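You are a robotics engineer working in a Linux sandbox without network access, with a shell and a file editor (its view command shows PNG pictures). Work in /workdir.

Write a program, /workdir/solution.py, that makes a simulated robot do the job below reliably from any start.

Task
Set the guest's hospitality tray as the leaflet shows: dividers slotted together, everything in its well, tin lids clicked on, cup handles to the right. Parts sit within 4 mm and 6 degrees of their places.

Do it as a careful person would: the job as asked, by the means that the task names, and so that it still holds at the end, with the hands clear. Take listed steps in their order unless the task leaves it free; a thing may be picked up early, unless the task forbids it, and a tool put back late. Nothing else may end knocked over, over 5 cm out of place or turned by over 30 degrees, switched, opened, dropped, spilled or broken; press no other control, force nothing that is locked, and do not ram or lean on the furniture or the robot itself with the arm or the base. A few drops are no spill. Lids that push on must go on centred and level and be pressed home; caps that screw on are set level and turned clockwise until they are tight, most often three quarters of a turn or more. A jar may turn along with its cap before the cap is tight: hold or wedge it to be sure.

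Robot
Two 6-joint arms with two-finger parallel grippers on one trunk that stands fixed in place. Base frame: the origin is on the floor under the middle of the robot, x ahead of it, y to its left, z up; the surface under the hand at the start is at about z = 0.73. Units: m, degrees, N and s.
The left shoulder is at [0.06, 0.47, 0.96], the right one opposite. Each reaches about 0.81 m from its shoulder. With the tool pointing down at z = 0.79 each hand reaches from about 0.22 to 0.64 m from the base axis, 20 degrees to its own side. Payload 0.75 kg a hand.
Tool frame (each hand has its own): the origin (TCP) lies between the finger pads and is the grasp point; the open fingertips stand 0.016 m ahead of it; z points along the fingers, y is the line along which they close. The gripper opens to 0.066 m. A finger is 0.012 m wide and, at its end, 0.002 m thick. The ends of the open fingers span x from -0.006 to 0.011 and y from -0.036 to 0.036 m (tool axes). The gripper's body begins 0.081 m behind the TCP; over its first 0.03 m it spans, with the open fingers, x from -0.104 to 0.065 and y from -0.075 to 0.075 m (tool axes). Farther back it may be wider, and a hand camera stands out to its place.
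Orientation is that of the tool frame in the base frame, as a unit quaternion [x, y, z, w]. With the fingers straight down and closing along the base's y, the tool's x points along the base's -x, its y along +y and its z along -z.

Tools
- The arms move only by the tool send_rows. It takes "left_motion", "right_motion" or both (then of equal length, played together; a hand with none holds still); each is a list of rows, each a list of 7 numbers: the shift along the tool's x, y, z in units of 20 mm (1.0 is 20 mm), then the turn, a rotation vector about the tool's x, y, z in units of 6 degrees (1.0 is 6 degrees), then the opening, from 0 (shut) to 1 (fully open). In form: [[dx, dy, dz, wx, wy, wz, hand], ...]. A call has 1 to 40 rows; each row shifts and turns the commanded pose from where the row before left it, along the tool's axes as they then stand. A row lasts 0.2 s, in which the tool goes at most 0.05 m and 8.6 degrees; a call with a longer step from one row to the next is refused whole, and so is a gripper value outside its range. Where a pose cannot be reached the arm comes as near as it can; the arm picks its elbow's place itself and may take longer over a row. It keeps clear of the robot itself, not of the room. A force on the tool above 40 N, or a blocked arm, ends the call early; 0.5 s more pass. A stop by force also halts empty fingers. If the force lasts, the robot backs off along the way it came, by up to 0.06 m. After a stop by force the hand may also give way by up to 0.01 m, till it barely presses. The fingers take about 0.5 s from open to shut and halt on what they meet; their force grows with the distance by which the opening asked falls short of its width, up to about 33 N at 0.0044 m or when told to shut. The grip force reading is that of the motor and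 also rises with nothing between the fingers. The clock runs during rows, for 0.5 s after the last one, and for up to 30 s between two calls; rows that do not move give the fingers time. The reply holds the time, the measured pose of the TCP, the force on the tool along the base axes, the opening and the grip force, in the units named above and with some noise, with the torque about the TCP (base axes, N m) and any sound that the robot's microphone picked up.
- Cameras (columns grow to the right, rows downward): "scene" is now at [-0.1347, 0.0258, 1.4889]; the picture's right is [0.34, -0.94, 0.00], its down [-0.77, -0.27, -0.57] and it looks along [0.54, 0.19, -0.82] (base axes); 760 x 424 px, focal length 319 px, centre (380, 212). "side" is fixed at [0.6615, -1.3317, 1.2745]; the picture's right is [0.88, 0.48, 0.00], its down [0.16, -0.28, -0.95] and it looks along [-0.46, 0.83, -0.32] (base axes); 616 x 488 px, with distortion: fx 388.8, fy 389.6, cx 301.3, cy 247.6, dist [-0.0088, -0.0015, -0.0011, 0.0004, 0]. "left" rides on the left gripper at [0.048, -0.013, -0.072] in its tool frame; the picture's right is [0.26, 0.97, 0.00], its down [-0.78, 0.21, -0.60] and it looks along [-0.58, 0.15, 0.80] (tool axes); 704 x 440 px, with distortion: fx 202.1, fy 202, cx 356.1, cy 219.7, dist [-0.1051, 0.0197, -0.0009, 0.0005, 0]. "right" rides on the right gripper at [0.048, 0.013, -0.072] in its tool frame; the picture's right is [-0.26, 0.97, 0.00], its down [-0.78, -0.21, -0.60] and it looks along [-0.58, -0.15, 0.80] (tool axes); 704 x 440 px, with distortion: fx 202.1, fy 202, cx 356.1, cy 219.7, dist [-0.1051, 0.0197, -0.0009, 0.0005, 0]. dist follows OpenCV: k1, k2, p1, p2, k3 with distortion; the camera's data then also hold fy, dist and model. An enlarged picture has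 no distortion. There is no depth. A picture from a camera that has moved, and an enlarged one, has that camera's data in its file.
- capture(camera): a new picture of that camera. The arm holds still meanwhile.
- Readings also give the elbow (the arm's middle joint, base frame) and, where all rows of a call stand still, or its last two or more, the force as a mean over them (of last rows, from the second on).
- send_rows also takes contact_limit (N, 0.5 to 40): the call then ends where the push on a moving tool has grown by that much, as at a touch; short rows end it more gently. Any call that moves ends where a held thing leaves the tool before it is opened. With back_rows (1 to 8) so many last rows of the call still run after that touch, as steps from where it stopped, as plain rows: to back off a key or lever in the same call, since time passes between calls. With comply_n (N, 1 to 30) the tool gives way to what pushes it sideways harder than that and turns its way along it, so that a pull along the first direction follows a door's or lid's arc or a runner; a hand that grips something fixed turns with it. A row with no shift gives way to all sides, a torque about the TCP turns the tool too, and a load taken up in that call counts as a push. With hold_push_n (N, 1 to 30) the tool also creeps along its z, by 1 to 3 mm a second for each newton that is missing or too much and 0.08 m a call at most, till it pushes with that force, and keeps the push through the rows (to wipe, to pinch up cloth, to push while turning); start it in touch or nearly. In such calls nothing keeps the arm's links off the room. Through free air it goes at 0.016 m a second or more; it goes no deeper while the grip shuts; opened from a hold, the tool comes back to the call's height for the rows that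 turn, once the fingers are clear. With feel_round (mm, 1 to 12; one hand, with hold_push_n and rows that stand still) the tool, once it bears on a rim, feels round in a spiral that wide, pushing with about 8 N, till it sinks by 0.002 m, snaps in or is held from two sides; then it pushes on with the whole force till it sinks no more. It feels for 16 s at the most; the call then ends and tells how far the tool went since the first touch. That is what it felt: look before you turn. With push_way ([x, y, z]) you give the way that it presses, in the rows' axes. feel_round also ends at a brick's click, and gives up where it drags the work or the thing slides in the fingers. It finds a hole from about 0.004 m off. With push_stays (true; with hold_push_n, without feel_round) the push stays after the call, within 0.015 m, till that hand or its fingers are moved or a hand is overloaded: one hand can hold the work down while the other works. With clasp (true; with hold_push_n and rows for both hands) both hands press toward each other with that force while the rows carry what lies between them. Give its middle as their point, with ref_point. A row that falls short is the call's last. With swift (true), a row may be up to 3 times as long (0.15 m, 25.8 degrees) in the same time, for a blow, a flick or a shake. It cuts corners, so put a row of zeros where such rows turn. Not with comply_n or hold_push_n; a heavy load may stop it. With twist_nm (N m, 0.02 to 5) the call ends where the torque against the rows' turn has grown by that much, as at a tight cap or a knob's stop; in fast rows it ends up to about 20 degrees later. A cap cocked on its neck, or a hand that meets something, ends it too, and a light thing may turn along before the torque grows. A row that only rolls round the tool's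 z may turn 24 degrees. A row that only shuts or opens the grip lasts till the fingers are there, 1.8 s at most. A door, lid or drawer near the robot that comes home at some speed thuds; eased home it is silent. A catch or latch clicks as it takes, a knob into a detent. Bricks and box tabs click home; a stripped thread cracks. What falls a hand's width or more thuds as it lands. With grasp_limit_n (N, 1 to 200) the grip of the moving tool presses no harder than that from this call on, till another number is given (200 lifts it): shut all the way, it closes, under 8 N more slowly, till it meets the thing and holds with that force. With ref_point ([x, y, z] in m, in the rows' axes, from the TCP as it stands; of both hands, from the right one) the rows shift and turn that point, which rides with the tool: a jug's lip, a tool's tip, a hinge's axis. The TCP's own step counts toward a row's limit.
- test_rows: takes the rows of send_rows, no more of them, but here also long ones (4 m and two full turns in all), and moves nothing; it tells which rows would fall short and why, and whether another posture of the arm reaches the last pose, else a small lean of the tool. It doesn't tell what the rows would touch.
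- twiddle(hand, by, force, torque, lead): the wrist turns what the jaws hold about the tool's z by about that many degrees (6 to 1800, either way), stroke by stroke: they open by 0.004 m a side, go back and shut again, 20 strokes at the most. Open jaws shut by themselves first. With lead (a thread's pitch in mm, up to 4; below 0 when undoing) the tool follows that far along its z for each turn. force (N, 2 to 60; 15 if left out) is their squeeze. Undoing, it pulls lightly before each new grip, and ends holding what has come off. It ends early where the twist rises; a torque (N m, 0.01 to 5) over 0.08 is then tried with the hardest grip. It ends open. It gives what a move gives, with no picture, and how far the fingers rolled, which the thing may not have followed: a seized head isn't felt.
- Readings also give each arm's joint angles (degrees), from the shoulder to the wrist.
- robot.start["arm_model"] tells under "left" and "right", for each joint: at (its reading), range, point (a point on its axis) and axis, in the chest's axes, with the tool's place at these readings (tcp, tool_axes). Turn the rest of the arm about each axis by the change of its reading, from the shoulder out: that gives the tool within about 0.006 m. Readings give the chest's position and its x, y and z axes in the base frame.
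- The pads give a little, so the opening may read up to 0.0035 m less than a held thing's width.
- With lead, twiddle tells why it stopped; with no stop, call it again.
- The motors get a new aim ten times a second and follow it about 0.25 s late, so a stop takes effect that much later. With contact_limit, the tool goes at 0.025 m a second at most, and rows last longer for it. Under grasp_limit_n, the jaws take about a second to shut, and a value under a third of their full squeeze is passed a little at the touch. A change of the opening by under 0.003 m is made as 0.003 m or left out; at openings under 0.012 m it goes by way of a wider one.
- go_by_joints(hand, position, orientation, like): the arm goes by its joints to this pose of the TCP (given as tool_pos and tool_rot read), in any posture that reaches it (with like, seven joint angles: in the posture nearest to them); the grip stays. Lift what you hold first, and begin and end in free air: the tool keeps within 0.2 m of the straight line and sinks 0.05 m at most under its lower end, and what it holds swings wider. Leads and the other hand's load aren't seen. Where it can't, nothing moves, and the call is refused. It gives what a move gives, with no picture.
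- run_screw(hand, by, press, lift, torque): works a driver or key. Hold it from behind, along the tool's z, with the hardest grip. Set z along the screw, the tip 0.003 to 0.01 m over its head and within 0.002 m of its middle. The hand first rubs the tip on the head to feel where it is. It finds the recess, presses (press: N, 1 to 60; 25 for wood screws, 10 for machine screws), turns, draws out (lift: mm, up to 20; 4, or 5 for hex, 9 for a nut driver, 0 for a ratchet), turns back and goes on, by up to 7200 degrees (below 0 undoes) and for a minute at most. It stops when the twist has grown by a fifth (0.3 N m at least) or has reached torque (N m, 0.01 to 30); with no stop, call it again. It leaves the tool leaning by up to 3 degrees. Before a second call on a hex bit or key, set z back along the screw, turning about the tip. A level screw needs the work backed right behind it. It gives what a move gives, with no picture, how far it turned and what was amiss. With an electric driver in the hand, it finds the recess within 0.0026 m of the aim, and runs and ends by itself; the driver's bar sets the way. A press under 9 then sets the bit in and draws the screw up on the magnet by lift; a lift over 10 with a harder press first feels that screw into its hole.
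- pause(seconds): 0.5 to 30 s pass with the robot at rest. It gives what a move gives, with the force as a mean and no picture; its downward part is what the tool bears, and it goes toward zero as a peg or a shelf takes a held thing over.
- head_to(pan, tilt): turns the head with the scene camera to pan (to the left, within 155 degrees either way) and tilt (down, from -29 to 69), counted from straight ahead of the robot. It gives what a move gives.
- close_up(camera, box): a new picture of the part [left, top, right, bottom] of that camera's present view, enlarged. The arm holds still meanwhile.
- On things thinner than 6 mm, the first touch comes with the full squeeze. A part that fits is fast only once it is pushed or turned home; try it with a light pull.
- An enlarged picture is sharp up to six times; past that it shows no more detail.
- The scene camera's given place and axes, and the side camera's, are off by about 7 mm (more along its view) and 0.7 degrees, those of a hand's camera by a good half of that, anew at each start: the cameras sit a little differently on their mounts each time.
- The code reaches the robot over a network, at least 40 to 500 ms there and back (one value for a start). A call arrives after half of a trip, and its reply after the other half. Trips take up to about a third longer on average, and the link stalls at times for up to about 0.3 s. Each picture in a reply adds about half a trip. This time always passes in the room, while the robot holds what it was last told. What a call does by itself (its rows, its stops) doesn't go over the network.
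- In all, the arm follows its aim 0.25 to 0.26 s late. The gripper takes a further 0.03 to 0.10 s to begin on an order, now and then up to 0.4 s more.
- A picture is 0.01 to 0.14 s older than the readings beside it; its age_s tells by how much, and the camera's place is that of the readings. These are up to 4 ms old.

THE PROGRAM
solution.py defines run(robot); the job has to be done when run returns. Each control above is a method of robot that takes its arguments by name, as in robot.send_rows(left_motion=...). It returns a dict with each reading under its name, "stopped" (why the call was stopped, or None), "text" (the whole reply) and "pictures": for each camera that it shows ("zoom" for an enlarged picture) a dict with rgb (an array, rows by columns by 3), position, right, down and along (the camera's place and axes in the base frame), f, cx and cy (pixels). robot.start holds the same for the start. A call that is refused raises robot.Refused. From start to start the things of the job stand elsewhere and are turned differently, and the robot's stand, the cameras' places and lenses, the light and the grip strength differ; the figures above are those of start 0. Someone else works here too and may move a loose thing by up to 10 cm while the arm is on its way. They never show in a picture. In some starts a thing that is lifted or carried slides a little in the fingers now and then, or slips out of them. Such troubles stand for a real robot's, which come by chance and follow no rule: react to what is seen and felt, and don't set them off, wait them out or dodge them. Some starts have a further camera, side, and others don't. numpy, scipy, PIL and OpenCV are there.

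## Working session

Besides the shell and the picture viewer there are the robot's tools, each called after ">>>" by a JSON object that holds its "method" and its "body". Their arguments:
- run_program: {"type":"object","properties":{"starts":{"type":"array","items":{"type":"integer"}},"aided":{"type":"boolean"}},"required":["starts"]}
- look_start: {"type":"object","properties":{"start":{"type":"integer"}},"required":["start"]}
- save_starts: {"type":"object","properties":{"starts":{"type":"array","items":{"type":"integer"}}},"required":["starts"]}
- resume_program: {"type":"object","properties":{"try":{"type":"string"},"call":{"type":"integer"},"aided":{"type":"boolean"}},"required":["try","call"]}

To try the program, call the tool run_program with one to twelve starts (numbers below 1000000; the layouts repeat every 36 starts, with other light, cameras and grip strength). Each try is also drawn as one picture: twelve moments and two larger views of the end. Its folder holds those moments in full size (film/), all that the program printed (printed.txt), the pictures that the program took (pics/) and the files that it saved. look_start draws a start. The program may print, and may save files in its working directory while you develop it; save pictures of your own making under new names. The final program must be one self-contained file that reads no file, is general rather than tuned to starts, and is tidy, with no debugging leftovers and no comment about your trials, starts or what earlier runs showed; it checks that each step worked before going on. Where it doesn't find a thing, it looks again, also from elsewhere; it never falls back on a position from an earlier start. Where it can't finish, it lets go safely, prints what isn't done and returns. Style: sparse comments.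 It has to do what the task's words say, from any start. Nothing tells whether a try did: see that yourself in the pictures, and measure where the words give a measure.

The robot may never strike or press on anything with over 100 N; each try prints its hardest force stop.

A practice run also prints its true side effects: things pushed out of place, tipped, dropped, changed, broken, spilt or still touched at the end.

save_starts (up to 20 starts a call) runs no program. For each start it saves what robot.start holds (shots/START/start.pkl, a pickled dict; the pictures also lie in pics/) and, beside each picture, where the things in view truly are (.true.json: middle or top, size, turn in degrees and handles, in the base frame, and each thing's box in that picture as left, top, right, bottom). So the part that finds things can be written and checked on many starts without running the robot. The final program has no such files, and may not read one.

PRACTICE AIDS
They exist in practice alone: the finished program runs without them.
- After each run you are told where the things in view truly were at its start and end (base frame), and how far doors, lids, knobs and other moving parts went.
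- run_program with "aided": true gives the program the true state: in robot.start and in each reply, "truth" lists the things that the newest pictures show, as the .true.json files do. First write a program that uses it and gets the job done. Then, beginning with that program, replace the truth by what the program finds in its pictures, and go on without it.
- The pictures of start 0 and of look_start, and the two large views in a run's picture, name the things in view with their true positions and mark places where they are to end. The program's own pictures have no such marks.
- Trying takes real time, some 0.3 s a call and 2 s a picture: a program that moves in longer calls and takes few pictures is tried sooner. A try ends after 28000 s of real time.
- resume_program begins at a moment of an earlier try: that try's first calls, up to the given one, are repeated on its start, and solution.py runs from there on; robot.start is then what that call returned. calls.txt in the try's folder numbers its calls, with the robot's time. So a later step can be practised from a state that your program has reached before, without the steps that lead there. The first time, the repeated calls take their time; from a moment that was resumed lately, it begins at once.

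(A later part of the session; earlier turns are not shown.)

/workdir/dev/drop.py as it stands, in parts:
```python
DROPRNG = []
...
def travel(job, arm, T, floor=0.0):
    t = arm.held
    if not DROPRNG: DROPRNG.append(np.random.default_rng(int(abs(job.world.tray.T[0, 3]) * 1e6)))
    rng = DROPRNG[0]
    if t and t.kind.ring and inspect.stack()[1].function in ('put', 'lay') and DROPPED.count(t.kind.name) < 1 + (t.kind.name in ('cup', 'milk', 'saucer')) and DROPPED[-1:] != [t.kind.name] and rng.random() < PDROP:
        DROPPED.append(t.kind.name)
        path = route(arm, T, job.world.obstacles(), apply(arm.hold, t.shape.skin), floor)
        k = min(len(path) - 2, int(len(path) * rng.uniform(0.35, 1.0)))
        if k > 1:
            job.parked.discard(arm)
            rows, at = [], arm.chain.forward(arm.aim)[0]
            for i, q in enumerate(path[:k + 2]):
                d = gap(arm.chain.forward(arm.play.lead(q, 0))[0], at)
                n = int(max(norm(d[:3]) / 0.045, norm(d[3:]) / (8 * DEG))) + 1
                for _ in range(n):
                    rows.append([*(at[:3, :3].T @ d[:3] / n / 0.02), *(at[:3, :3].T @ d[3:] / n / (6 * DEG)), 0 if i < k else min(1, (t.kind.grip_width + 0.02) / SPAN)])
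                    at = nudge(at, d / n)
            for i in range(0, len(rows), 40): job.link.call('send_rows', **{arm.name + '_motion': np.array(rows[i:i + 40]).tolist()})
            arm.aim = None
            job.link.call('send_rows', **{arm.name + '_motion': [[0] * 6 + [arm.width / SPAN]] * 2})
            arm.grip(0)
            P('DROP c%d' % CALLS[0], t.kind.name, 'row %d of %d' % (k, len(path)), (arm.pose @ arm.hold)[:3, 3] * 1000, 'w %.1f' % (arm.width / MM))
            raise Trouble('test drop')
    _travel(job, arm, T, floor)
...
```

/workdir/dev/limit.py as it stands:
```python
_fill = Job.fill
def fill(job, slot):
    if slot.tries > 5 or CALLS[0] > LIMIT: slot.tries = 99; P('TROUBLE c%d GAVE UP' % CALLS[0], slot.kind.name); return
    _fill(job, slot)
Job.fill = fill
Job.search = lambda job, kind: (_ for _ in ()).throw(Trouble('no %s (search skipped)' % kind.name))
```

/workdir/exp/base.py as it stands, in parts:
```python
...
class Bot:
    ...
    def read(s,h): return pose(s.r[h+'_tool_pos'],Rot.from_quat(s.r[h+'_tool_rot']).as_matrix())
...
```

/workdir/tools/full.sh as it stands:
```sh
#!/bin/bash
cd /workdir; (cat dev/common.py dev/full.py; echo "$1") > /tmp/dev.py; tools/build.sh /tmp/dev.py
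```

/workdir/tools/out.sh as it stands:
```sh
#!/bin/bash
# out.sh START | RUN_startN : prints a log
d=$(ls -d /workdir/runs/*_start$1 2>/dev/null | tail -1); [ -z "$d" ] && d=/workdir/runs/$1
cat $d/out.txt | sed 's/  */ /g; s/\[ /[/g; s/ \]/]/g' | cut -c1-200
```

```bash
cd /workdir; cat dev/common.py dev/full.py; cat tools/brief.sh; cat tools/build.sh
```

```text
import pickle, time, traceback, os
np.set_printoptions(precision=2, suppress=True, linewidth=200)
LOG = open('out.txt', 'w')
def P(*a): LOG.write(' '.join(map(str, a)) + '\n'); LOG.flush()
def mmdeg(d): return np.r_[d[:3] / MM, d[3:] / DEG].round(2)
CALLS = [0]
_call = Link.call
def call(self, name, **kw):
    q0 = [a.pose for a in self.arms]
    r = _call(self, name, **kw); CALLS[0] += 1
    if name in ('capture', 'close_up'):
        for a, T in zip(self.arms, q0):
            if norm(gap(a.pose, T)[:3]) > 0.00035: P('     drift', a.name, mmdeg(gap(a.pose, T)))
    if r.get('stopped') or any(w in r['text'].lower() for w in ('click', 'thud', 'sound', 'crack')): P('   !!', CALLS[0], name, r.get('stopped'), [l for l in r['text'].split('\n') if any(w in l.lower() for w in ('click', 'thud', 'sound', 'crack'))])
    return r
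Link.call = call
_locate = locate
NAME = {round(k.shape.size * 1e5 + k.shape.height * 1e7): k.name.split()[-1] for k in KINDS.values()}
NFIT = [0]
def locate(shape, prior, cov, sights, keep=3):
    f = _locate(shape, prior, cov, sights, keep)
    NFIT[0] += 1
    if CALLS[0] > QUIET[0] and not SURVEYING[0]:
        P('     fit%d c%d %-8s m%.2f n%d d' % (NFIT[0], CALLS[0], NAME.get(round(shape.size * 1e5 + shape.height * 1e7), type(shape).__name__) if hasattr(shape, "height") else "fingers", f.match, f.count), mmdeg(gap(f.T, prior)), 'sd', mmdeg(np.sqrt(np.diag(f.cov)))[:3])
        if isinstance(shape, TrayShape) and f.match < 0.65: pickle.dump((prior, cov, [(v.rgb, v.f, v.c, v.dist, v.told, C, m) for v, C, m in sights]), open('bad%d.pkl' % NFIT[0], 'wb'))
        if SAVE[0]:
            ims = []
            for view, C, mask in sights:
                k = min(3, 700 / max(view.w, view.h))
                im = (255 * (view.rgb / 255.) ** 0.7)
                if mask is not None: im[mask > 0] = im[mask > 0] * 0.7 + (0, 0, 60)
                im = cv2.resize(im.astype(np.uint8), None, fx=k, fy=k, interpolation=cv2.INTER_CUBIC)
                uv, n, J = sample(shape, f.T, view, C, mask, step_for(shape, f.T, view, C, 3))
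                if len(uv):
                    o, w = view.edges(uv, n, 2)
                    for p, a, b in zip(uv, o, w):
                        cv2.circle(im, tuple(np.rint(((p + 0.5) * k - 0.5) * 16).astype(int)), 12, (0, 255, 0) if b > 0 and abs(a) < 1 else (255, 0, 0), -1, cv2.LINE_AA, 4)
                ims.append(im)
            h = max(i.shape[0] for i in ims)
            cv2.imwrite('fit%d.jpg' % NFIT[0], np.hstack([np.pad(i, ((0, h - i.shape[0]), (0, 4), (0, 0))) for i in ims])[..., ::-1])
    return f
QUIET, SAVE = [10 ** 9], [1]
def traced(cls, name, after):
    f = getattr(cls, name)
    def g(self, *a, **k):
        r = f(self, *a, **k); after(self, r, *a, **k); return r
    setattr(cls, name, g)
def _st(arm, r, T, *a, **k): P('    straight c%d err' % CALLS[0], mmdeg(gap(arm.pose @ (arm.hold if arm.held else np.eye(4)), T @ (arm.hold if arm.held else np.eye(4)))), 'F', arm.force, 'w %.1f' % (arm.width / MM))
traced(Arm, 'straight', _st)
traced(Arm, 'grip', lambda arm, r, *a: P('    grip c%d w %.1f f %.1f' % (CALLS[0], arm.width / MM, arm.link.state[arm.name + '_grip_force'])))
traced(Job, 'travel', lambda job, r, arm, T, *a: P('   travel c%d' % CALLS[0], arm.name, T[:3, 3] * 1000, 'err', mmdeg(gap(arm.pose, T))))
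traced(Job, 'judge', lambda job, r, arm, thing, slot: P('  PLACED' if slot.thing or slot not in job.world.slots and slot.base.thing else '  MISPLACED', 'c%d' % CALLS[0], slot.kind.name, mmdeg(gap(inv(job.world.tray.T) @ thing.T, slot.seat))[[0, 1, 2, 5]], 'tilt %.1f' % (tilt_of(thing.T) / DEG), 't %.0f' % job.link.state['clock']))
_pick = Job.pick
def pick(job, arm, thing, take, keep):
    T = thing.T @ take
    P('PICK c%d' % CALLS[0], thing.kind.name, arm.name, thing.T[:3, 3] * 1000, 'grasp', take[:3, 3] * 1000, 'lean %.0f' % (tilt_of(T) / DEG), 'q', np.degrees(arm.joints(T)).round())
    _pick(job, arm, thing, take, keep)
    P('  HELD', mmdeg(gap(arm.hold, inv(keep))), 'w %.1f' % (arm.width / MM))
Job.pick = pick
_put = Job.put
def put(job, arm, slot):
    LAST[0] = arm.held; P('PUT c%d' % CALLS[0], slot.kind.name, slot.seat[:3, 3] * 1000, 'tilt %.0f' % (tilt_of(slot.seat) / DEG)); _put(job, arm, slot)
Job.put = put
_pano = Link.panorama
def panorama(self, *a, **k):
    v = _pano(self, *a, **k)
    if not SURVEYING[0]: return v
    pickle.dump(dict(rgb=v.rgb, f=v.f[0], cx=v.c[0] + .5, cy=v.c[1] + .5, position=v.told[:3, 3], right=v.told[:3, 0], down=v.told[:3, 1], along=v.told[:3, 2]), open('pano.pkl' if not os.path.exists('pano.pkl') else 'pano%d.pkl' % CALLS[0], 'wb'))
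    return v
Link.panorama = panorama
STEPS = []
_step = Arm.step
def step_(arm, q, free=True):
    q0 = arm.q.copy(); a0 = None if arm.aim is None else arm.aim.copy()
    _step(arm, q, free)
    STEPS.append(dict(c=CALLS[0], arm=arm.name, q0=q0, want=np.array(q), q=arm.q.copy(), aim=arm.aim.copy(), a0=a0, free=free, held=arm.held and arm.held.kind.name, F=arm.force))
    if len(STEPS) % 10 == 0: pickle.dump(STEPS, open('steps.pkl', 'wb'))
    if VERBOSE[0]:
        H = arm.hold if arm.held else pose(PAD)
        P('      step c%d' % CALLS[0], 'dq', np.degrees(q - q0), 'miss', np.degrees(arm.q - q), 'xyz', mmdeg(gap(arm.pose @ H, arm.truly(np.array(q)) @ H))[:3], 'F', arm.force, '' if free else 'touch')
Arm.step = step_
VERBOSE = [0]
traced(Job, 'lower', lambda job, r, arm, T, point, *a: P('    lower c%d err' % CALLS[0], mmdeg(gap(arm.pose @ point, T @ point))))
traced(Job, 'sink', lambda job, r, arm, T, *a: P('    sink c%d err' % CALLS[0], mmdeg(gap(arm.pose @ arm.hold, T @ arm.hold)), 'F', arm.force))
traced(Job, 'look_down', lambda job, r, arm, slot: P('    look_down c%d' % CALLS[0], 'thing-goal', mmdeg(gap(arm.held.T, job.world.goal(slot)))[:3], 'tilt %.1f' % (tilt_of(arm.held.T) / DEG), 'w %.1f' % (arm.width / MM)))
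traced(Arm, 'push', lambda arm, r, f: P('    push c%d %d' % (CALLS[0], f), 'at', (arm.pose @ (arm.hold if arm.held else np.eye(4)))[:3, 3] * 1000, 'F', arm.force))
LAST = [None]
SURVEYING = [0]
_survey = World.survey
def survey(w):
    SURVEYING[0] = 1
    try: return _survey(w)
    finally:
        SURVEYING[0] = 0
        pickle.dump(dict(things=[(t.kind.name, t.T) for t in w.things], seats=[t.seat for t in w.things], fixtures=w.fixtures, head=w.head), open('world%d.pkl' % CALLS[0] if os.path.exists('world.pkl') else 'world.pkl', 'wb'))
World.survey = survey
_seam = seam
def seam(view, C, mask, lid):
    r = _seam(view, C, mask, lid)
    eye = apply(inv(lid.T), C[:3, 3])
    P('  SEAM c%d %.3f angle %.0f far %.0f' % (CALLS[0], r, np.degrees(np.arctan2(np.hypot(*eye[:2]) - 0.024, eye[2])), norm(eye) / MM))
    return r
_ff = find_fallen
def find_fallen(view, kind, things, x, y):
    r = _ff(view, kind, things, x, y)
    if r[1] > 0.4: P('  FALLEN c%d' % CALLS[0], kind.name, '%.2f' % r[1], r[0].middle * 1000, 'tilt %.0f' % np.degrees(np.arccos(r[0].T[2, 2])))
    return r
_run = run
traced(Job, 'recover', lambda job, r, *a: (QUIET.__setitem__(0, 0), P('SURVEY c%d missing' % CALLS[0], [k.name for k in job.world.missing()], 'open', [i for i, s in enumerate(job.world.slots) if not s.thing][:3])))
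traced(Job, 'search', lambda job, r, *a: P('SEARCHED c%d' % CALLS[0]))
_fh = face_handle
def face_handle(cup, *a):
    y = yaw_of(cup.T); r = _fh(cup, *a)
    if not SURVEYING[0]: P('  HANDLE c%d support %.2f turned %.0f' % (CALLS[0], r, wrap(yaw_of(cup.T) - y) / DEG))
    return r
_att = Job.attempted
def attempted(job, *a):
    r = _att(job, *a)
    if not r and not isinstance(job.upset, Trouble): P(''.join(traceback.format_exception(job.upset)))
    return r
Job.attempted = attempted
traced(Job, 'put_back', lambda job, r, *a: P('PUTBACK c%d' % CALLS[0]))
_check = World.check
def check(w, view, thing, shift, turn=1, wide=False):
    f = _check(w, view, thing, shift, turn, wide)
    if wide or shift != 2 or f.shown >= 18 and f.match < 0.42: P('    check c%d' % CALLS[0], thing.kind.name, 'f%d' % view.f[0], 'm%.2f n%d' % (f.match, f.shown), mmdeg(gap(f.T, thing.T)))
    return f
World.check = check
def run(robot):
    t0 = time.time()
    try: _run(robot)
    except Exception: P(traceback.format_exc())
    P('END c%d real %.0f cpu %.0f' % (CALLS[0], time.time() - t0, time.process_time()))
    pickle.dump(STEPS, open('steps.pkl', 'wb'))
_print = print
def print(*a):
    P('TROUBLE c%d' % CALLS[0], *a)
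    if not a[0].startswith('Looking'): _print(*a)
#!/bin/bash
# brief.sh RUN : troubles and odd placings
for d in /workdir/runs/$1_start*; do echo "== $(basename $d)"; /workdir/tools/out.sh $(basename $d) | grep "DROP\|FALLEN\|MISPLACED\|TROUBLE\|PUTBACK\|SEARCH\|END\|!!\|Error\|HANDLE c[0-9][0-9][0-9]" | sed 's/Looking again: //; s/TROUBLE //' | cut -c1-110 | awk '{k=$0; gsub(/c[0-9]+/,"",k); if (k==p) n++; else {if (n) printf " (+%d)", n; printf "\n%s", $0; n=0}; p=k} END {print ""}' | head -${2:-40}; done
#!/bin/bash
# build.sh [dev file]: joins src/*.py (and a dev file) into solution.py
cd /workdir; cat src/*.py $1 > solution.py; python -m py_compile solution.py && wc -l solution.py
```

```bash
cd /workdir; python - <<'E'
s=open('dev/drop.py').read()
s=s.replace("""    if not DROPRNG: DROPRNG.append(np.random.default_rng(int(abs(job.world.tray.T[0, 3]) * 1e6)))
    rng = DROPRNG[0]
""","""    if t and not DROPRNG: DROPRNG.append(np.random.default_rng(int(abs(job.world.tray.T[0, 3]) * 1e6)))
    rng = DROPRNG[0] if DROPRNG else None
""")
open('dev/drop.py','w').write(s)
E
tools/full.sh "PDROP=0.3; LIMIT=2400
$(cat dev/drop.py dev/limit.py)"; cat src/40_arm.py
```

```text
2576 solution.py


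class Trouble(Exception):
    """A step did not work; the state of the job has to be looked at again."""


class Stuck(Trouble):
    """A thing cannot be brought to its place in the way that was chosen."""


def turn_z(a):
    c, s, o = np.cos(a), np.sin(a), np.zeros_like(a)
    return np.moveaxis(np.array([[c, -s, o], [s, c, o], [o, o, o + 1]]), (0, 1), (-2, -1))


def turn_y(a):
    c, s, o = np.cos(a), np.sin(a), np.zeros_like(a)
    return np.moveaxis(np.array([[c, o, s], [o, o + 1, o], [-s, o, c]]), (0, 1), (-2, -1))


def hand_down(yaw, lean=0.0):
    """The tool pointing down, leaning by so much towards the side away from its camera, which is the side of yaw."""
    return rot((0, 0, yaw)) @ rot((0, np.pi - lean, 0))


class Chain:
    """Kinematics in plain angles: waist, shoulder from upright, elbow from straight, and the wrist's roll, pitch, roll."""

    USED = [0, 1, 3, 4, 5, 6]

    def __init__(self, model, chest):
        at, limits = (np.radians(model[k])[self.USED] for k in ("at", "range"))
        points, axes = np.array(model["point"])[self.USED] + chest, unit(np.array(model["axis"])[self.USED])
        T = pose(np.add(model["tcp"], chest), square(np.array(model["tool_axes"]).T))

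        def off_axis(p, i):
            return norm(np.cross(p - points[i], axes[i]))

        self.base = np.r_[points[0, :2], points[1, 2]]
        self.upper, self.hand = off_axis(self.base, 2), off_axis(T[:3, 3], 4)
        self.fore = off_axis(T[:3, 3] - self.hand * T[:3, 2], 2)
        self.reach, self.roll = self.upper + self.fore, 0.0
        q = self.solve(T)
        self.sign = np.sign((self.forward(q)[1][3:].T * axes).sum(1))
        self.zero = at - self.sign * q
        self.low, self.high = np.sort((limits - self.zero[:, None]) * self.sign[:, None]).T
        self.roll = (self.low[5] + self.high[5]) / 2

    def forward(self, q):
        """The tool's pose and its Jacobian."""
        R, p, origins, axes = np.eye(3), self.base, [], []
        for a, k, length in zip(q, (2, 1, 1, 2, 1, 2), (0, self.upper, self.fore, 0, self.hand, 0)):
            origins.append(p)
            axes.append(R[:, k])
            R = R @ rot(np.eye(3)[k] * a)
            p = p + R[:, 2] * length
        return pose(p, R), np.vstack([np.cross(axes, p - np.array(origins)).T, np.array(axes).T])

    def links(self, q):
        """The elbow's and the wrist's places and the tool's pose, for one set of angles or many."""
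        R = turn_z(q[..., 0]) @ turn_y(q[..., 1])
        elbow = self.base + R[..., 2] * self.upper
        R = R @ turn_y(q[..., 2])
        wrist = elbow + R[..., 2] * self.fore
        T = np.zeros(q.shape[:-1] + (4, 4))
        T[..., :3, :3] = R @ turn_z(q[..., 3]) @ turn_y(q[..., 4]) @ turn_z(q[..., 5])
        T[..., :3, 3], T[..., 3, 3] = wrist + T[..., :3, 2] * self.hand, 1
        return elbow, wrist, T

    def solve(self, T):
        """Joint angles for one pose or many; the elbow comes out straight where the pose is too far."""
        w = T[..., :3, 3] - self.hand * T[..., :3, 2] - self.base
        far = np.linalg.norm(w, axis=-1)
        waist = np.arctan2(w[..., 1], w[..., 0])
        elbow = np.arccos(np.clip((far ** 2 - self.upper ** 2 - self.fore ** 2) / (2 * self.upper * self.fore), -1, 1))
        shoulder = np.arccos(w[..., 2] / far) - np.arctan2(self.fore * np.sin(elbow), self.upper + self.fore * np.cos(elbow))
        R = np.swapaxes(turn_z(waist) @ turn_y(shoulder + elbow), -1, -2) @ T[..., :3, :3]
        roll = self.roll + wrap(np.arctan2(R[..., 2, 1], -R[..., 2, 0]) - self.roll)
        return np.stack([waist, shoulder, elbow, np.arctan2(R[..., 1, 2], R[..., 0, 2]), np.arccos(np.clip(R[..., 2, 2], -1, 1)), roll], -1)

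    def room(self, q):
        """How far, in radians, the angles keep from their limits, a straight or folded elbow and a straight wrist."""
        to_limits = np.minimum(q - self.low, self.high - q).min(-1) - 1.5 * DEG
        return np.minimum.reduce([to_limits, q[..., 2] - 14 * DEG, 136 * DEG - q[..., 2], q[..., 4] - 14 * DEG, 100 * DEG - np.abs(q[..., 3])])

    def levers(self, q):
        """Gravity's lever about each joint."""
        fore = self.fore * np.sin(q[..., 1] + q[..., 2])
        hand = self.hand / 2 * np.sin(q[..., 1] + q[..., 2] + q[..., 4])
        return np.stack([0 * fore, self.upper * np.sin(q[..., 1]) + fore + hand, fore + hand, 0 * fore, hand, 0 * fore], -1)


class Play:
    """How far a joint's aim has to lead it before friction lets it turn; it is learnt as the arm moves.

    Each joint has a dead band with a middle and a half width. Both have a fixed part, a part that grows with
    gravity's lever, and a part that holds only nearby."""

    GUESS = np.array([[0, 0, 0.19, 0], [-1.4, -3, 1.2, 1.6], [-0.37, -1, 0.5, 0.8], [0, 0, 0.17, 0], [-0.05, 0, 0.28, 0], [0, 0, 0.22, 0]]) * DEG
    DOUBT = np.array([[0.05, 0, 0.1, 0], [0.4, 1.5, 0.4, 1], [0.3, 1.5, 0.2, 1], [0.05, 0, 0.1, 0], [0.1, 1, 0.1, 0.5], [0.05, 0, 0.1, 0]]) * DEG
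    NEARBY = np.array([[0.02, 0.02], [0.1, 0.08], [0.08, 0.07], [0.03, 0.03], [0.04, 0.04], [0.02, 0.02]]) * DEG
    NOISE = np.array([0.05, 0.1, 0.18, 0.1, 0.17, 0.15]) * DEG

    def __init__(self, chain):
        self.chain, self.x = chain, np.c_[self.GUESS, np.zeros((6, 2))]
        self.P = np.array([np.diag(row ** 2) for row in np.c_[self.DOUBT, self.NEARBY]])

    def terms(self, q, way):
        lever, way = self.chain.levers(q) - (0, 0.5, 0.3, 0, 0, 0), way * np.ones(6)
        return np.stack([np.ones(6), lever, way, way * lever, np.ones(6), way], -1)

    def lead(self, q, way):
        return q + (self.terms(q, way) * self.x).sum(1)

    def fade(self, keep):
        self.x[:, 4:] *= keep
        self.P[:, 4:] *= keep
        self.P[:, :, 4:] *= keep
        self.P[:, [4, 5], [4, 5]] += (1 - keep ** 2) * self.NEARBY ** 2

    def learn(self, start, q, aim, way):
        """Takes in where the joints came to rest after they were sent these ways."""
        miss = aim - self.lead(q, way)
        stuck = (q - start) * way < 0.02 * DEG
        for j in np.flatnonzero((way != 0) & ~(stuck & (miss * way < 0))):
            H = self.terms(q, way)[j]
            S = H @ self.P[j] @ H + self.NOISE[j] ** 2
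            K = self.P[j] @ H / S
            self.x[j] += K * np.clip(miss[j], -3 * np.sqrt(S), 3 * np.sqrt(S))
            self.P[j] -= np.outer(K, K) * S


class Arm:
    """One arm. It learns from its camera where its hand truly is, and makes up for the friction of its joints."""

    # Unknowns: joint offsets, sag, the world's shift, the hand's shift on the wrist, and an error that holds only nearby.
    OFFSET, SAG, WORLD, WRIST, NEARBY = (slice(6 * i, 6 * i + 6) for i in range(5))
    NEARBY_COV = spread(0.35, 0.1)
    STIFFNESS = np.array([90.0, 200.0, 200.0, 25.0, 70.0, 8.0])
    SCATTER = np.array([0.07, 0.1, 0.15, 0.1, 0.09, 0.09]) * DEG

    def __init__(self, link, name):
        self.link, self.name = link, name
        start = link.robot.start
        self.chain = Chain(start["arm_model"][name], np.array(start["chest position"]))
        self.x = np.zeros(30)
        self.P = block_diag(np.diag((np.array([1.2, 0.7, 0.7, 2.8, 2.0, 2.8]) * DEG) ** 2), np.eye(6) * (1.5 * DEG) ** 2,
                            spread(7, np.array([0.15, 0.15, 0.8])), spread(0.4, 0.4), self.NEARBY_COV)
        self.q = self.angles(start)
        self.play, self.aim, self.opening = Play(self.chain), None, 1.0
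        self.held, self.hold, self.hold_cov = None, None, None
        self.mount, self.lens = None, None

    @property
    def width(self):
        return self.link.state[self.name + "_gripper_width"]

    @property
    def force(self):
        return np.array(self.link.state[self.name + "_wrist_force"])

    @property
    def pose(self):
        return self.truly(self.q)

    def angles(self, state):
        q = (np.radians(state[self.name + "_joint angles"])[Chain.USED] - self.chain.zero) * self.chain.sign
        read = pose(state[self.name + "_tool_pos"], Rotation.from_quat(state[self.name + "_tool_rot"]).as_matrix())
        T, J = self.chain.forward(q)
        w = np.array([20000, 20000, 20000, 1700, 1700, 1700])
        return q + np.linalg.lstsq(np.vstack([J * w[:, None], 2000 * np.eye(6)]), np.r_[gap(read, T) * w, np.zeros(6)], rcond=None)[0]

    def moved_to(self, q):
        far = norm((q - self.q) * (0.5, 0.5, 0.4, 0.2, 0.2, 0.05))
        keep = np.exp(-far / 0.08)
        self.play.fade(np.exp(-far / 0.1))
        self.x[self.NEARBY] *= keep
        self.P[self.NEARBY] *= keep
        self.P[:, self.NEARBY] *= keep
        self.P[self.NEARBY, self.NEARBY] += (1 - keep ** 2) * self.NEARBY_COV
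        self.q = q

    def frames(self):
        world = pose(MIDDLE) @ nudge(np.eye(4), self.x[self.WORLD]) @ pose(-MIDDLE)
        return world, nudge(np.eye(4), self.x[self.WRIST])

    def truly(self, q):
        world, wrist = self.frames()
        T = world @ self.chain.links(q + self.x[self.OFFSET] + self.x[self.SAG] * self.chain.levers(q))[2] @ wrist
        T[..., :3, 3] += self.x[self.NEARBY][:3]
        T[..., :3, :3] = rot(self.x[self.NEARBY][3:]) @ T[..., :3, :3]
        return T

    def joints(self, T):
        """The readings at which the hand is truly at T (one pose or many)."""
        world, wrist = self.frames()
        T = np.array(T, float)
        T[..., :3, 3] -= self.x[self.NEARBY][:3]
        T[..., :3, :3] = rot(-self.x[self.NEARBY][3:]) @ T[..., :3, :3]
        q = self.chain.solve(inv(world) @ T @ inv(wrist)) - self.x[self.OFFSET]
        return q - self.x[self.SAG] * self.chain.levers(q - self.x[self.SAG] * self.chain.levers(q))

    def room(self, q):
        return np.minimum(self.chain.room(q), q[..., 2] + self.x[2] - 14 * DEG)

    def within_reach(self, T):
        """Joint angles for poses, each drawn towards the shoulder as far as it must be."""
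        inward = unit((self.chain.base - T[:, :3, 3] + self.chain.hand * T[:, :3, 2]) * (1, 1, 0))
        tries = np.repeat(T[:, None], 60, 1)
        tries[..., :3, 3] += inward[:, None] * (np.arange(60) * 2 * MM)[:, None]
        q = self.joints(tries)
        return q[np.arange(len(T)), np.minimum(self.room(q), -1e-9).argmax(1)]

    def sensitivity(self):
        """How the hand's pose changes with the unknowns."""
        T, J = self.chain.forward(self.q + self.x[self.OFFSET])
        return np.hstack([J, J * self.chain.levers(self.q), carry(T[:3, 3] - MIDDLE), block_diag(T[:3, :3], T[:3, :3]), np.eye(6)])

    def learn(self, H, S, fit, seen):
        """Takes in that a thing, expected with covariance S, was seen shifted by `seen`."""
        K = self.P @ H.T @ np.linalg.inv(S)
        self.x = self.x + K @ seen
        self.P = self.P - K @ (S - fit.cov) @ K.T

    @contextlib.contextmanager
    def strained(self):
        """While the arm bears on something it bends, and what its camera shows then holds only for that moment."""
        x, P = self.x.copy(), self.P.copy()
        self.P[self.NEARBY, self.NEARBY] += spread(np.array([1, 1, 2]), 0.3)
        try:
            yield
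        finally:
            self.x, self.P = x, P

    def move(self, name, **arguments):
        reply = self.link.call(name, **arguments)
        if reply["stopped"]:
            self.aim = None
            raise Trouble(f"the {self.name} arm was stopped: {reply['stopped']}")

    def rows(self, aims, **options):
        """Moves the commanded pose through these joint angles, one row each where the step allows it."""
        rows, at = [], self.chain.forward(self.q if self.aim is None else self.aim)[0]
        for q in aims:
            d = gap(self.chain.forward(q)[0], at)
            n = int(max(norm(d[:3]) / 0.045, norm(d[3:]) / (8 * DEG))) + 1
            for _ in range(n):
                rows.append([*(at[:3, :3].T @ d[:3] / n / 0.02), *(at[:3, :3].T @ d[3:] / n / (6 * DEG)), self.opening])
                at = nudge(at, d / n)
        for i in range(0, len(rows), 40):
            self.move("send_rows", **{self.name + "_motion": np.array(rows[i:i + 40]).tolist()}, **options)
        self.aim = aims[-1]

    def go(self, aim):
        """Sets the joints' aims exactly; for short ways only."""
        aim = np.clip(aim, self.chain.low + 0.05 * DEG, self.chain.high - 0.05 * DEG)
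        aim[2] = max(aim[2], 4 * DEG)
        T, like = self.chain.forward(aim)[0], np.insert(np.degrees(self.chain.zero + self.chain.sign * aim), 2, 0)
        try:
            self.move("go_by_joints", hand=self.name, position=T[:3, 3].tolist(), like=like.tolist(),
                      orientation=Rotation.from_matrix(T[:3, :3]).as_quat().tolist())
            self.aim = aim
        except self.link.robot.Refused:
            self.rows([aim])

    def relax(self):
        self.go(self.play.lead(self.q, 0))

    def step(self, q, free=True):
        """A short move to joint angles. The play is taken up first, so that the joints start together."""
        way = np.sign(q - self.q) * (np.abs(q - self.q) > 0.02 * DEG)
        ready, centre = self.play.lead(self.q, way), self.play.lead(self.q, 0)
        if self.aim is None or ((ready - self.aim) * way > np.array([0.5, 0.5, 0.5, 0.7, 0.7, 0.5]) * DEG).any():
            self.go(ready - np.minimum(np.abs(ready - centre), 0.25 * DEG) * way)
        start = self.q
        self.go(self.play.lead(q, way))
        if free and norm(gap(self.truly(q), self.pose)[:3]) > 0.01:
            self.relax()
            raise Trouble(f"the {self.name} arm has met something")
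        if free:
            self.play.learn(start, self.q, self.aim, way)

    def sweep(self, path):
        """Takes the joints through a path, one row for each of its points."""
        if self.aim is None:
            self.relax()
        ways = np.tanh(np.diff(np.vstack([self.q, path]), axis=0) / (0.04 * DEG))
        if len(path) > 1:
            self.rows([self.play.lead(q, way) for q, way in zip(path[:-1], ways)])
        self.step(path[-1])

    def straight(self, T, stride=0.012, free=True):
        start = self.pose
        d = gap(T, start)
        n = int(max(norm(d[:3]) / stride, norm(d[3:]) / (5 * DEG))) + 1
        for k in range(1, n + 1):
            self.step(self.within_reach(nudge(start, d * k / n)[None])[0], free)

    def correction(self, T, point, allowed):
        """The joints' step towards T. It uses only joints that do more good than their own scatter does harm.

        The miss is measured at `point`, a frame in the tool, against what is allowed there (mm and degrees)."""
        now = self.pose
        at = now @ point
        W = block_diag(at[:3, :3].T, at[:3, :3].T) / (np.array(allowed) * np.repeat([MM, DEG], 3))[:, None]
        miss = W @ gap(T @ point, at)
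        J = W @ carry(at[:3, 3] - now[:3, 3]) @ self.chain.forward(self.q + self.x[self.OFFSET])[1]
        harm = ((J * self.SCATTER) ** 2).sum(0)
        best, step = miss @ miss, np.zeros(6)
        for subset in range(1, 64):
            use = (subset >> np.arange(6) & 1).astype(bool)
            d = np.linalg.solve(J[:, use].T @ J[:, use] + np.eye(use.sum()) * 10, J[:, use].T @ miss)
            cost = norm(miss - J[:, use] @ d) ** 2 + 0.7 * harm[use].sum()
            if cost < best:
                best, step = cost, np.zeros(6)
                step[use] = d
        return step, norm(miss)

    def settle(self, T, point, allowed, tries=5):
        for _ in range(tries):
            step, miss = self.correction(T, point, allowed)
            if miss < 1.3 or not step.any():
                break
            self.step(self.q + step)

    def grip(self, width, force=None):
        """Sets the fingers while the arm rests."""
        self.opening = float(np.clip(width / SPAN, 0, 1))
        rows = [[0, 0, 0, 0, 0, 0, self.opening]] * (6 if force else 2)
        self.link.call("send_rows", **{self.name + "_motion": rows}, **({"grasp_limit_n": force} if force else {}))

    def push(self, force):
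        """Bears down with a force, by aiming each joint ahead as far as its spring needs."""
        twist = self.chain.forward(self.q)[1][2] * -force
        self.go(self.play.lead(self.q, np.tanh(twist / 0.3)) + twist / self.STIFFNESS)

    def picture(self):
        """A picture of the hand's camera, with the fingers marked as blind. The first ones show where the camera sits."""
        view = View(self.link.call("capture", camera=self.name)["pictures"][self.name])
        if self.mount is None:
            told = inv(self.chain.forward(self.q)[0]) @ view.told
            fit = locate(Fingers(self.width), np.eye(4), spread(np.array([3.5, 3.5, 5]), 0.35), [(view, told, None)], keep=5)
            if not fit.good(0.7):
                raise Trouble(f"the {self.name} camera does not show its fingers")
            self.mount, self.lens = inv(fit.T) @ told, view
        return self.blinded(view)

    def enlarged(self, points, margin=8):
        """A close-up of these points."""
        uv = self.lens.pixels(apply(inv(self.pose @ self.mount), points))
        zoom = View(self.link.call("close_up", camera=self.name, box=self.lens.box(uv, margin))["pictures"]["zoom"])
        return self.blinded(zoom)

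    def blinded(self, view):
        view.T = self.pose @ self.mount
        for hull in Fingers(self.width).hulls:
            view.cover(view.blind, apply(inv(self.mount), hull), view.f[0] / 50)
        return view


class Link:
    """The way to the robot; it keeps the newest readings."""

    def __init__(self, robot):
        self.robot, self.state, self.arms = robot, robot.start, []
        self.arms = [Arm(self, name) for name in ("left", "right")]

    def call(self, name, **arguments):
        reply = getattr(self.robot, name)(**arguments)
        if "left_tool_pos" in reply:
            self.state = reply
            for arm in self.arms:
                arm.moved_to(arm.angles(reply))
        return reply

    def panorama(self, points, f=1280):
        """Close-ups of the scene camera, joined into one sharp picture that shows these points."""
        whole = self.call("capture", camera="scene")["pictures"]["scene"]
        view = View(whole)
        size, k = np.array([view.w, view.h]), f / view.f[0]
        tile = np.rint(size / k).astype(int)
        uv = view.project(points)
        count = np.ceil(np.ptp(uv, axis=0) / (tile - 2) - 0.1).clip(1, size // tile).astype(int)
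        span = count * (tile - 2) + 2
        corner = np.clip((uv.min(0) + uv.max(0) - span) / 2, 0, size - span).astype(int)
        centre = (view.c + 0.5 - corner) * k
        rgb = np.zeros((int(span[1] * k), int(span[0] * k), 3), np.uint8)
        for at in np.ndindex(*count):
            low = corner + np.array(at) * (tile - 2)
            part = View(self.call("close_up", camera="scene", box=[*low.tolist(), *(low + tile).tolist()])["pictures"]["zoom"])
            M = np.c_[np.diag(f / part.f), centre - 0.5 - part.c * f / part.f]
            shown = cv2.warpAffine(np.ones((part.h, part.w), np.uint8), M, rgb.shape[1::-1], flags=cv2.INTER_NEAREST) > 0
            rgb[shown] = cv2.warpAffine(part.rgb, M, rgb.shape[1::-1], flags=cv2.INTER_CUBIC, borderMode=cv2.BORDER_REPLICATE)[shown]
        return View(dict(whole, rgb=rgb, f=f, fy=f, cx=centre[0], cy=centre[1], dist=None))
```

```bash
cd /workdir; cat src/60_plan.py src/35_kinds.py
```

```text
PAD = np.array([2.5, 0, 8]) * MM
NEAR_RIM = np.array([-53.3, 0, 18]) * MM
TILTS = np.array([(14, 9), (20, 9), (26, 9), (32, 9), (39, 9), (46, 9), (32, 15), (39, 15), (46, 15), (46, 21)]) * DEG


def gripper_points(opening):
    """Spheres (x, y, z, radius) that outline the hand in the tool's frame."""
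    half, balls = opening / 2 / MM, []
    levels, backs, fronts, thicks = (-73, -53, -27, -8, 16.7), (-22, -28, -18, -11, -2), (19, 27, 17, 13, 8), (29, 29, 21, 12, 2.4)
    for z in (16.7, 11, 4, -4, -13, -22, -32, -43, -53, -66):
        back, front, thick = (np.interp(z, levels, v) for v in (backs, fronts, thicks))
        xs, ys = (np.linspace(a, b, int((b - a) / (6 if z > -25 else 14)) + 2) for a, b in ((back, front), (half, half + thick)))
        balls += [(x, s * y, z, 0) for x in xs for y in ys for s in (-1, 1) if x in xs[[0, -1]] or y in ys[[0, -1]]]
    balls += [(x, y, z, 6) for x in (-17, -1, 15) for y in np.linspace(-71, 71, 11) for z in (-77, -95) if x != -1 or abs(y) > 70]
    casing = (14, -98), (14, -122), (-26, -98), (-26, -122), (-52, -124), (-76, -122), (-84, -114), (-100, -109), (-102, -119), (52, -81)
    balls += [(x, y, z, 16) for x, z in casing for y in (-12, 12)] + [(0, 0, z, 37) for z in (-150, -175, -200)]
    return np.array(balls) * MM


class Obstacles:
    """What the arm must keep off: upright cylinders and boxes."""

    def __init__(self, things, fixtures):
        self.cylinders = []
        self.boxes = [(np.eye(4), np.array([-1, -2, 0]), np.array([2, 2, TABLE - 0.005])),
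                      (np.eye(4), np.array([-1, -0.62, 0]), np.array([0.185, 0.62, 0.835]))] + list(fixtures)
        for thing in things:
            if thing.kind.name == "tray":
                (ox, oy), (ix, iy) = OUTER, INNER
                parts = [((-ox, -oy, 0), (ox, oy, FOAM - 5)), BLOCK]
                for s in (-1, 1):
                    parts += [((s * ix, -oy, 0), (s * ox, oy, POSTS)), ((-ox, s * iy, 0), (ox, s * oy, RIM))]
                self.boxes += [(thing.T, *np.sort(np.array(part) * MM, axis=0)) for part in parts]
            elif isinstance(thing.shape, Divider) or tilt_of(thing.T) > 8 * DEG:
                self.boxes.append((thing.T, thing.shape.skin.min(0), thing.shape.skin.max(0)))
            else:
                self.cylinders += [(*apply(thing.T, (x, 0, top)), r) for x, r, top in thing.shape.tiers if r > 0]

    def distance(self, P):
        P = P.astype(np.float32)
        low, high = P.reshape(-1, 3).min(0) - 0.08, P.reshape(-1, 3).max(0) + 0.08
        best = np.full(P.shape[:-1], 0.08, np.float32)
        for x, y, top, r in self.cylinders:
            if low[0] - r < x < high[0] + r and low[1] - r < y < high[1] + r and top > low[2]:
                side, above = np.hypot(P[..., 0] - x, P[..., 1] - y) - r, P[..., 2] - top
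                best = np.minimum(best, np.hypot(np.maximum(side, 0), np.maximum(above, 0)) + np.minimum(np.maximum(side, above), 0))
        for T, lo, hi in self.boxes:
            box = apply(T, corners(lo, hi))
            if (box.min(0) < high).all() and (box.max(0) > low).all():
                d = np.abs((P - apply(T, (lo + hi) / 2).astype(np.float32)) @ T[:3, :3].astype(np.float32)) - ((hi - lo) / 2).astype(np.float32)
                best = np.minimum(best, np.linalg.norm(np.maximum(d, 0), axis=-1) + np.minimum(d.max(-1), 0))
        return best

    def clearance(self, arm, q, opening, load=None):
        """How far the hand, its load (points in the tool's frame) and the forearm keep off, for each set of angles."""
        balls = gripper_points(opening)
        if load is not None:
            balls = np.vstack([balls, np.c_[load, np.zeros(len(load))]])
        T = arm.truly(q)
        elbow, wrist, _ = arm.chain.links(q)
        wrist_now = T[:, :3, 3] - arm.chain.hand * T[:, :3, 2]
        fore = wrist_now[:, None] + (elbow - wrist)[:, None] * np.linspace(0.1, 0.9, 8)[:, None]
        P = np.concatenate([balls[:, :3] @ np.swapaxes(T[:, :3, :3], 1, 2) + T[:, None, :3, 3], fore], 1)
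        return (self.distance(P) - np.r_[balls[:, 3], np.full(8, 0.035)]).min(1)


def arm_hulls(arm):
    """Sets of points whose hulls together hold the arm."""
    elbow, _, _ = arm.chain.links(arm.q)
    T, ball = arm.pose, unit(np.vstack([corners((-1, -1, -1), (1, 1, 1)), np.eye(3), -np.eye(3)]))
    joints = [arm.chain.base + 0.075 * ball, elbow + 0.07 * ball, apply(T, (0, 0, -arm.chain.hand)) + 0.06 * ball]
    hand = gripper_points(arm.width)
    hand = apply(T, (hand[:, None, :3] + (hand[:, None, 3:] + 0.012) * ball).reshape(-1, 3))
    return [np.vstack(pair) for pair in zip(joints, joints[1:] + [hand])]


def lifted(T, dz):
    T = np.array(T)
    T[..., 2, 3] += dz
    return T


class Grasps:
    """The ways to hold a kind of thing: the tool's pose in the thing's frame as it is taken and once it is held."""

    def __init__(self, kind):
        rows = []
        if isinstance(kind.shape, Divider):
            reach = kind.shape.radius - 0.011
            for x in np.linspace(-reach, reach, 17):
                for yaw, lean in np.array([(a, b) for a in (0, 180) for b in range(-10, 46, 8)]) * DEG:
                    keep = self.at((x, 0, kind.grip_height), hand_down(yaw, lean))
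                    for tilt in np.array([0, 3, -3, 6, -6, 10, -10]) * DEG:
                        take = self.at((x, 0, kind.grip_height), rot((tilt, 0, 0)) @ keep[:3, :3])
                        rows.append((take, keep, (x / 0.1) ** 2 + (lean / 0.55) ** 2 + abs(tilt) / DEG * 1.5))
        elif kind.shape is SAUCER:
            # One finger goes under the rim; once it is pinched, the saucer turns till its dish lies flat between the pads.
            for side, pitch in ((a, b * DEG) for a in (1, -1) for b in (36, 40, 44, 48, 52)):
                level = np.array([[0, 0, 1], [side, 0, 0], [0, side, 0]])
                take, keep = (pose(NEAR_RIM, rot((0, a, 0)) @ level) @ pose((-0.003, side * y, -0.0062)) for a, y in ((pitch, 0.006), (19 * DEG, 0.001)))
                rows.append((take, keep, ((pitch - 38 * DEG) / (8 * DEG)) ** 2))
        else:
            yaws = [0] if kind.round else [a + b for a in range(-50, 51, 10) for b in (0, 180)]
            for yaw, lean in np.array([(a, b) for a in yaws for b in (*range(0, 56, 6), 66, 78, 90, 105, 120)]) * DEG:
                keep = self.at((0, 0, kind.grip_height), hand_down(yaw, lean))
                rows.append((keep, keep, (min(lean, 1) / 0.45) ** 2 + np.sin(yaw) ** 2))
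        self.take, self.keep, self.cost = (np.array(column) for column in zip(*rows))

    @staticmethod
    def at(point, R):
        return pose(np.array(point) - R @ PAD, R)


def turns(free):
    """The turns about its own axis that are open to a thing."""
    return np.array([flat(0, 0, 0, a * DEG) for a in (range(0, 360, 10) if free else [0])])


def laying(hold, tilts, well):
    """The hand's poses, in a slot's frame, as it lands a tilted saucer on its far side (that of x), lowers the near rim on
    the open lower finger while it pushes the foot to the far wall of the well, and draws back."""
    def saucer(tilt, far):
        R = rot((0, tilt, 0))
        P = np.insert(SAUCER.profile, 1, 0, 1) @ R.T * MM
        return pose((far - P[-1, 0], 0, max(-P[0, 2], well - P[1:, 2].min())), R)

    land = saucer(tilts[0], 0.054) @ inv(hold)
    R, contact = land[:3, :3], apply(hold, NEAR_RIM)
    contact[1] = -np.sign(R[2, 1]) * 0.007
    steps = np.linspace((tilts[0], 0.053), (tilts[1], 0.0575), int((tilts[0] - tilts[1]) / (6 * DEG)) + 2)[1:]
    path = [pose(apply(saucer(*step), NEAR_RIM) - R @ contact, R) for step in steps]
    return np.array([land, *path, *(pose((-back, 0, 0)) @ path[-1] for back in (0.005, 0.01, 0.016))])


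def rate(arm, T, obstacles, opening, rise, least=1.5 * MM):
    """The cost of working at these poses: infinite out of reach or too near something, and rising towards that.

    A hand that already holds its thing makes do with less room than a plan may count on."""
    shape, T = T.shape[:-2], T.reshape(-1, 4, 4)
    q, ease = arm.joints(T), arm.held is not None
    least -= ease * 2 * MM
    room = np.minimum(arm.room(q), arm.room(arm.joints(lifted(T, rise))) + 1 * DEG) + ease * 1.2 * DEG
    cost = np.full(len(T), np.inf)
    ok = np.flatnonzero((room > 0) & (T[:, 2, 2] < -np.cos(64 * DEG)))
    if len(ok):
        clear = np.concatenate([obstacles.clearance(arm, q[part], opening) for part in np.array_split(ok, len(ok) // 150 + 1)])
        cost[ok] = np.where(clear > least, 6 * np.exp(-(clear - least) / 0.003) + 3 * np.exp(-room[ok] / (2.5 * DEG)), np.inf)
        cost[ok] += 0.15 * (q[ok, 5] - arm.chain.roll) ** 2 + 0.8 * q[ok, 3] ** 2
    return cost.reshape(shape)


def stride(arm, path, step):
    """A path of joint angles cut into rows of at most this length."""
    T = arm.chain.links(path)[2]
    turn = np.arccos(np.clip((np.einsum("nij,nij->n", T[1:, :3, :3], T[:-1, :3, :3]) - 1) / 2, -1, 1))
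    shift, bend = np.linalg.norm(np.diff(T[:, :3, 3], axis=0), axis=1), np.abs(np.diff(np.log(np.maximum(path[:, 2], 0.1))))
    length = np.r_[0, np.cumsum(np.maximum.reduce([shift / step, turn / (7 * DEG), bend / 0.1]) + 1e-9)]
    at = np.linspace(0, length[-1], int(length[-1]) + 2)[1:]
    return np.stack([np.interp(at, length, column) for column in path.T], -1)


def route(arm, T, obstacles, load, floor=0.0, margin=16 * MM):
    """The lowest free way to a pose: up, across (at the height `floor` or above) and down, as rows of joint angles."""
    start, best = arm.pose, (-np.inf, None)
    opening = max(arm.width, arm.opening * SPAN)
    for rise, pull in sorted(((a, b) for a in (0, 25, 50, 80, 120, 170, 230) for b in (0, 15, 35, 60)), key=lambda c: c[0] + 3 * c[1]):
        level = max(min(start[2, 3], T[2, 3]), floor) + rise * MM
        up, down = (arm.within_reach(lifted([A] * 12, np.linspace(0, max(level - A[2, 3], 0), 12))) for A in (start, T))
        up[0], down[0] = arm.q, arm.joints(T)
        s = np.linspace(0, 1, 30)[:, None]
        across = up[-1] + (down[-1] - up[-1]) * s + np.sin(np.pi * s) * np.array([0, -0.55, 1, 0, -0.45, 0]) * pull * DEG
        path = np.vstack([up, across, down[::-1]])
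        clear = obstacles.clearance(arm, path, opening, load)
        P = arm.truly(path)[:, :3, 3]
        ends = [min(clear[i], margin) - 1.5 * MM + 0.15 * np.linalg.norm((P - P[i])[:, :2], axis=1) for i in (0, -1)]
        slack = (clear - np.minimum(margin, np.minimum(*ends))).min() + min(0, arm.room(across[1:-1]).min() + 2 * DEG)
        if slack > best[0]:
            best = slack, (up, across, down[::-1])
        if slack >= 0:
            break
    if best[0] < -0.6 * margin:
        raise Stuck(f"the {arm.name} arm has no free way")
    legs = [stride(arm, leg, step) for leg, step in zip(best[1], (0.02, 0.035, 0.02)) if np.abs(leg[-1] - leg[0]).max() > 0.01 * DEG]
    return np.vstack([np.vstack([leg, leg[-1]]) for leg in legs])[:-1] if legs else best[1][2][-1:]


class Kind:
    """A sort of part: its shape, a ring (radius, height) that shows its colour, and its grip (height, width, force)."""

    def __init__(self, name, shape, ring=None, colour=None, grip=None, loose=1.0):
        self.name, self.shape, self.ring, self.colour, self.loose = name, shape, ring, colour, loose * MM
        self.round = type(shape) is Turned
        if grip:
            self.grip_height, self.grip_width, self.grip_force = grip[0] * MM, grip[1] * MM, grip[2]


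def portion(foot, waist, top, height):
    rings, flange = [(r, height) for r in (top, 11.27, 9.97, 4.47)], height - 1.7
    return Turned([(foot, 0), (waist, flange - 0.01), (16.02, flange), (16.02, height)], [(foot, 0.8), (16.02, flange), *rings], [(2, flange - 2)])


CAPSULE, MILK = portion(11.45, 12.88, 16.02, 28.75), portion(12.4, 14.18, 15.5, 26.6)
TIN = Turned([(24.07, 0), (24.07, 49.7), (22.53, 50.05), (22.53, 59.75)],
             [(24.07, 1), (24.07, 49.7), (22.53, 50.07), (22.53, 59.75, 2.2, 2.2), (21.38, 59.751)], [(2, 48), (52, 57)])
LID = Turned([(24.03, 0), (24.03, 14.87)], [(24.03, 0), (24.03, 14.87, 1.76, 1.76)], [(1, 13)])
LID_ON_TIN = Turned([(24.05, -40), (24.05, 14.87)], [(24.03, 14.87, 1.76, 1.76)], [(-40, 13)])
SHUT_TIN = Turned([(24.05, 0), (24.05, 65.37)], [(24.07, 1), (24.03, 65.37, 1.76, 1.76)], [(2, 63)])
BOWL = Turned([(24.12, 0), (24.22, 8.22), (28.12, 23.71), (28.0, 45.7)], [(24.12, 1.03)], [(2, 7), (11, 21), (26, 43)],
              [(21.03, 4.7, 24.98, 45.7)], (26.54, 45.76, 1.57, 1.14))
BOWL_LID = Turned([(23, 0), (23, 6.3), (28.07, 6.31), (28.07, 9.26), (6.7, 13.3), (7.5, 27.6)],
                  [(7.5, 27.6, 2.7, 2.7), (28.07, 6.32), (28.07, 9.26, 1.2, 1.2)], [(15, 25)])
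SAUCER = Turned([(28, 0), (28, 7), (53.3, 18), (53.3, 19.7)], [(53.3, 18), (53.3, 19.7)], [], [(22.35, 11.7, 53.3, 19.7), (20.9, 7.7, 22.35, 11.7)])
CUP_LINES = ([(18.7, 0), (20.55, 5), (24.86, 11), (26.8, 20), (29, 35), (29.44, 56)], [(18.7, 0)], [(6, 54)],
             [(16.73, 5.7, 26.32, 56)], (27.88, 56, 1.56, 1.14))
CUP = Cup(*CUP_LINES)
BODIES = {CUP: Turned(*CUP_LINES)}
BOTTLE = Turned([(27.4, 0), (27.4, 95), (22.5, 115), (13, 130), (13, 139.39), (15.55, 139.4), (15.55, 156.3)],
                [(27.4, 0, 4.4, -4.4), (27.4, 36.2), (27.4, 44.9), (27.4, 78.2), (15.55, 139.4), (15.55, 156.3, 2.4, 2.4)], [(5, 128), (140, 153)])
WHITE, BLUE, WOOD = (0.0, 0.02), (-0.42, -0.58), (0.25, 0.47)
KINDS = {kind.name: kind for kind in [
    Kind("tray", TrayShape()),
    Kind("long divider", Divider(342, CROSSING[0], True), grip=(27, 4, 40), loose=0.55),
    Kind("short divider", Divider(202, CROSSING[1], False), grip=(27, 4, 40), loose=0.55),
    Kind("mild capsule", CAPSULE, (13.6, 28.75), (0.45, 0.62), (25, 32, 14), 2.0),
    Kind("strong capsule", CAPSULE, (13.6, 28.75), (0.35, -0.5), (25, 32, 14), 2.0),
    Kind("milk", MILK, (13.3, 26.6), BLUE, (23, 32, 14), 1.3),
    Kind("green tin", TIN, (24.07, 45), (-0.45, -0.05), (42, 48, 25), 0.9),
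    Kind("red tin", TIN, (24.07, 45), (0.6, 0.35), (42, 48, 25), 0.9),
    Kind("sugar bowl", BOWL, (26.4, 45.7), WHITE, (38, 56, 25), 1.1),
    Kind("green lid", LID, (15, 14.87), (-0.55, -0.05), (11.5, 48, 20), 0.8),
    Kind("red lid", LID, (15, 14.87), (0.72, 0.35), (11.5, 48, 20), 0.8),
    Kind("shut green tin", SHUT_TIN, (15, 65.37), (-0.55, -0.05), (45, 48, 25), 0.9),
    Kind("shut red tin", SHUT_TIN, (15, 65.37), (0.72, 0.35), (45, 48, 25), 0.9),
    Kind("sugar lid", BOWL_LID, (22, 10.2), WHITE, (23, 15, 25), 1.8),
    Kind("saucer", SAUCER, (42, 19.7), WHITE, (18, 3.3, 30), 1.0),
    Kind("cup", CUP, (28, 56), WHITE, (46, 59, 25), 2.0),
    Kind("bottle", BOTTLE, (9, 156.3), BLUE, (149, 31, 40), 0.7)]}
HOLDERS = {"long divider": (220, 35, 10), "short divider": (130, 35, 10)}


class Thing:
    """A part as far as it is known; `seat` is its place on the tray once it is there."""

    def __init__(self, kind, T, cov, shape=None):
        self.kind, self.T, self.cov, self.shape = kind, T, cov, shape or kind.shape
        self.seat, self.hidden = None, 0.0

    @property
    def middle(self):
        return apply(self.T, (0, 0, self.shape.height / 2))

    @property
    def top(self):
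        return apply(self.T, self.shape.skin)[:, 2].max()

    @property
    def fallen(self):
        """Whether a loose round thing does not stand upright on the table."""
        return self.seat is None and bool(self.kind.ring) and (tilt_of(self.T) > 5 * DEG or self.T[2, 3] > TABLE + 0.005)
```

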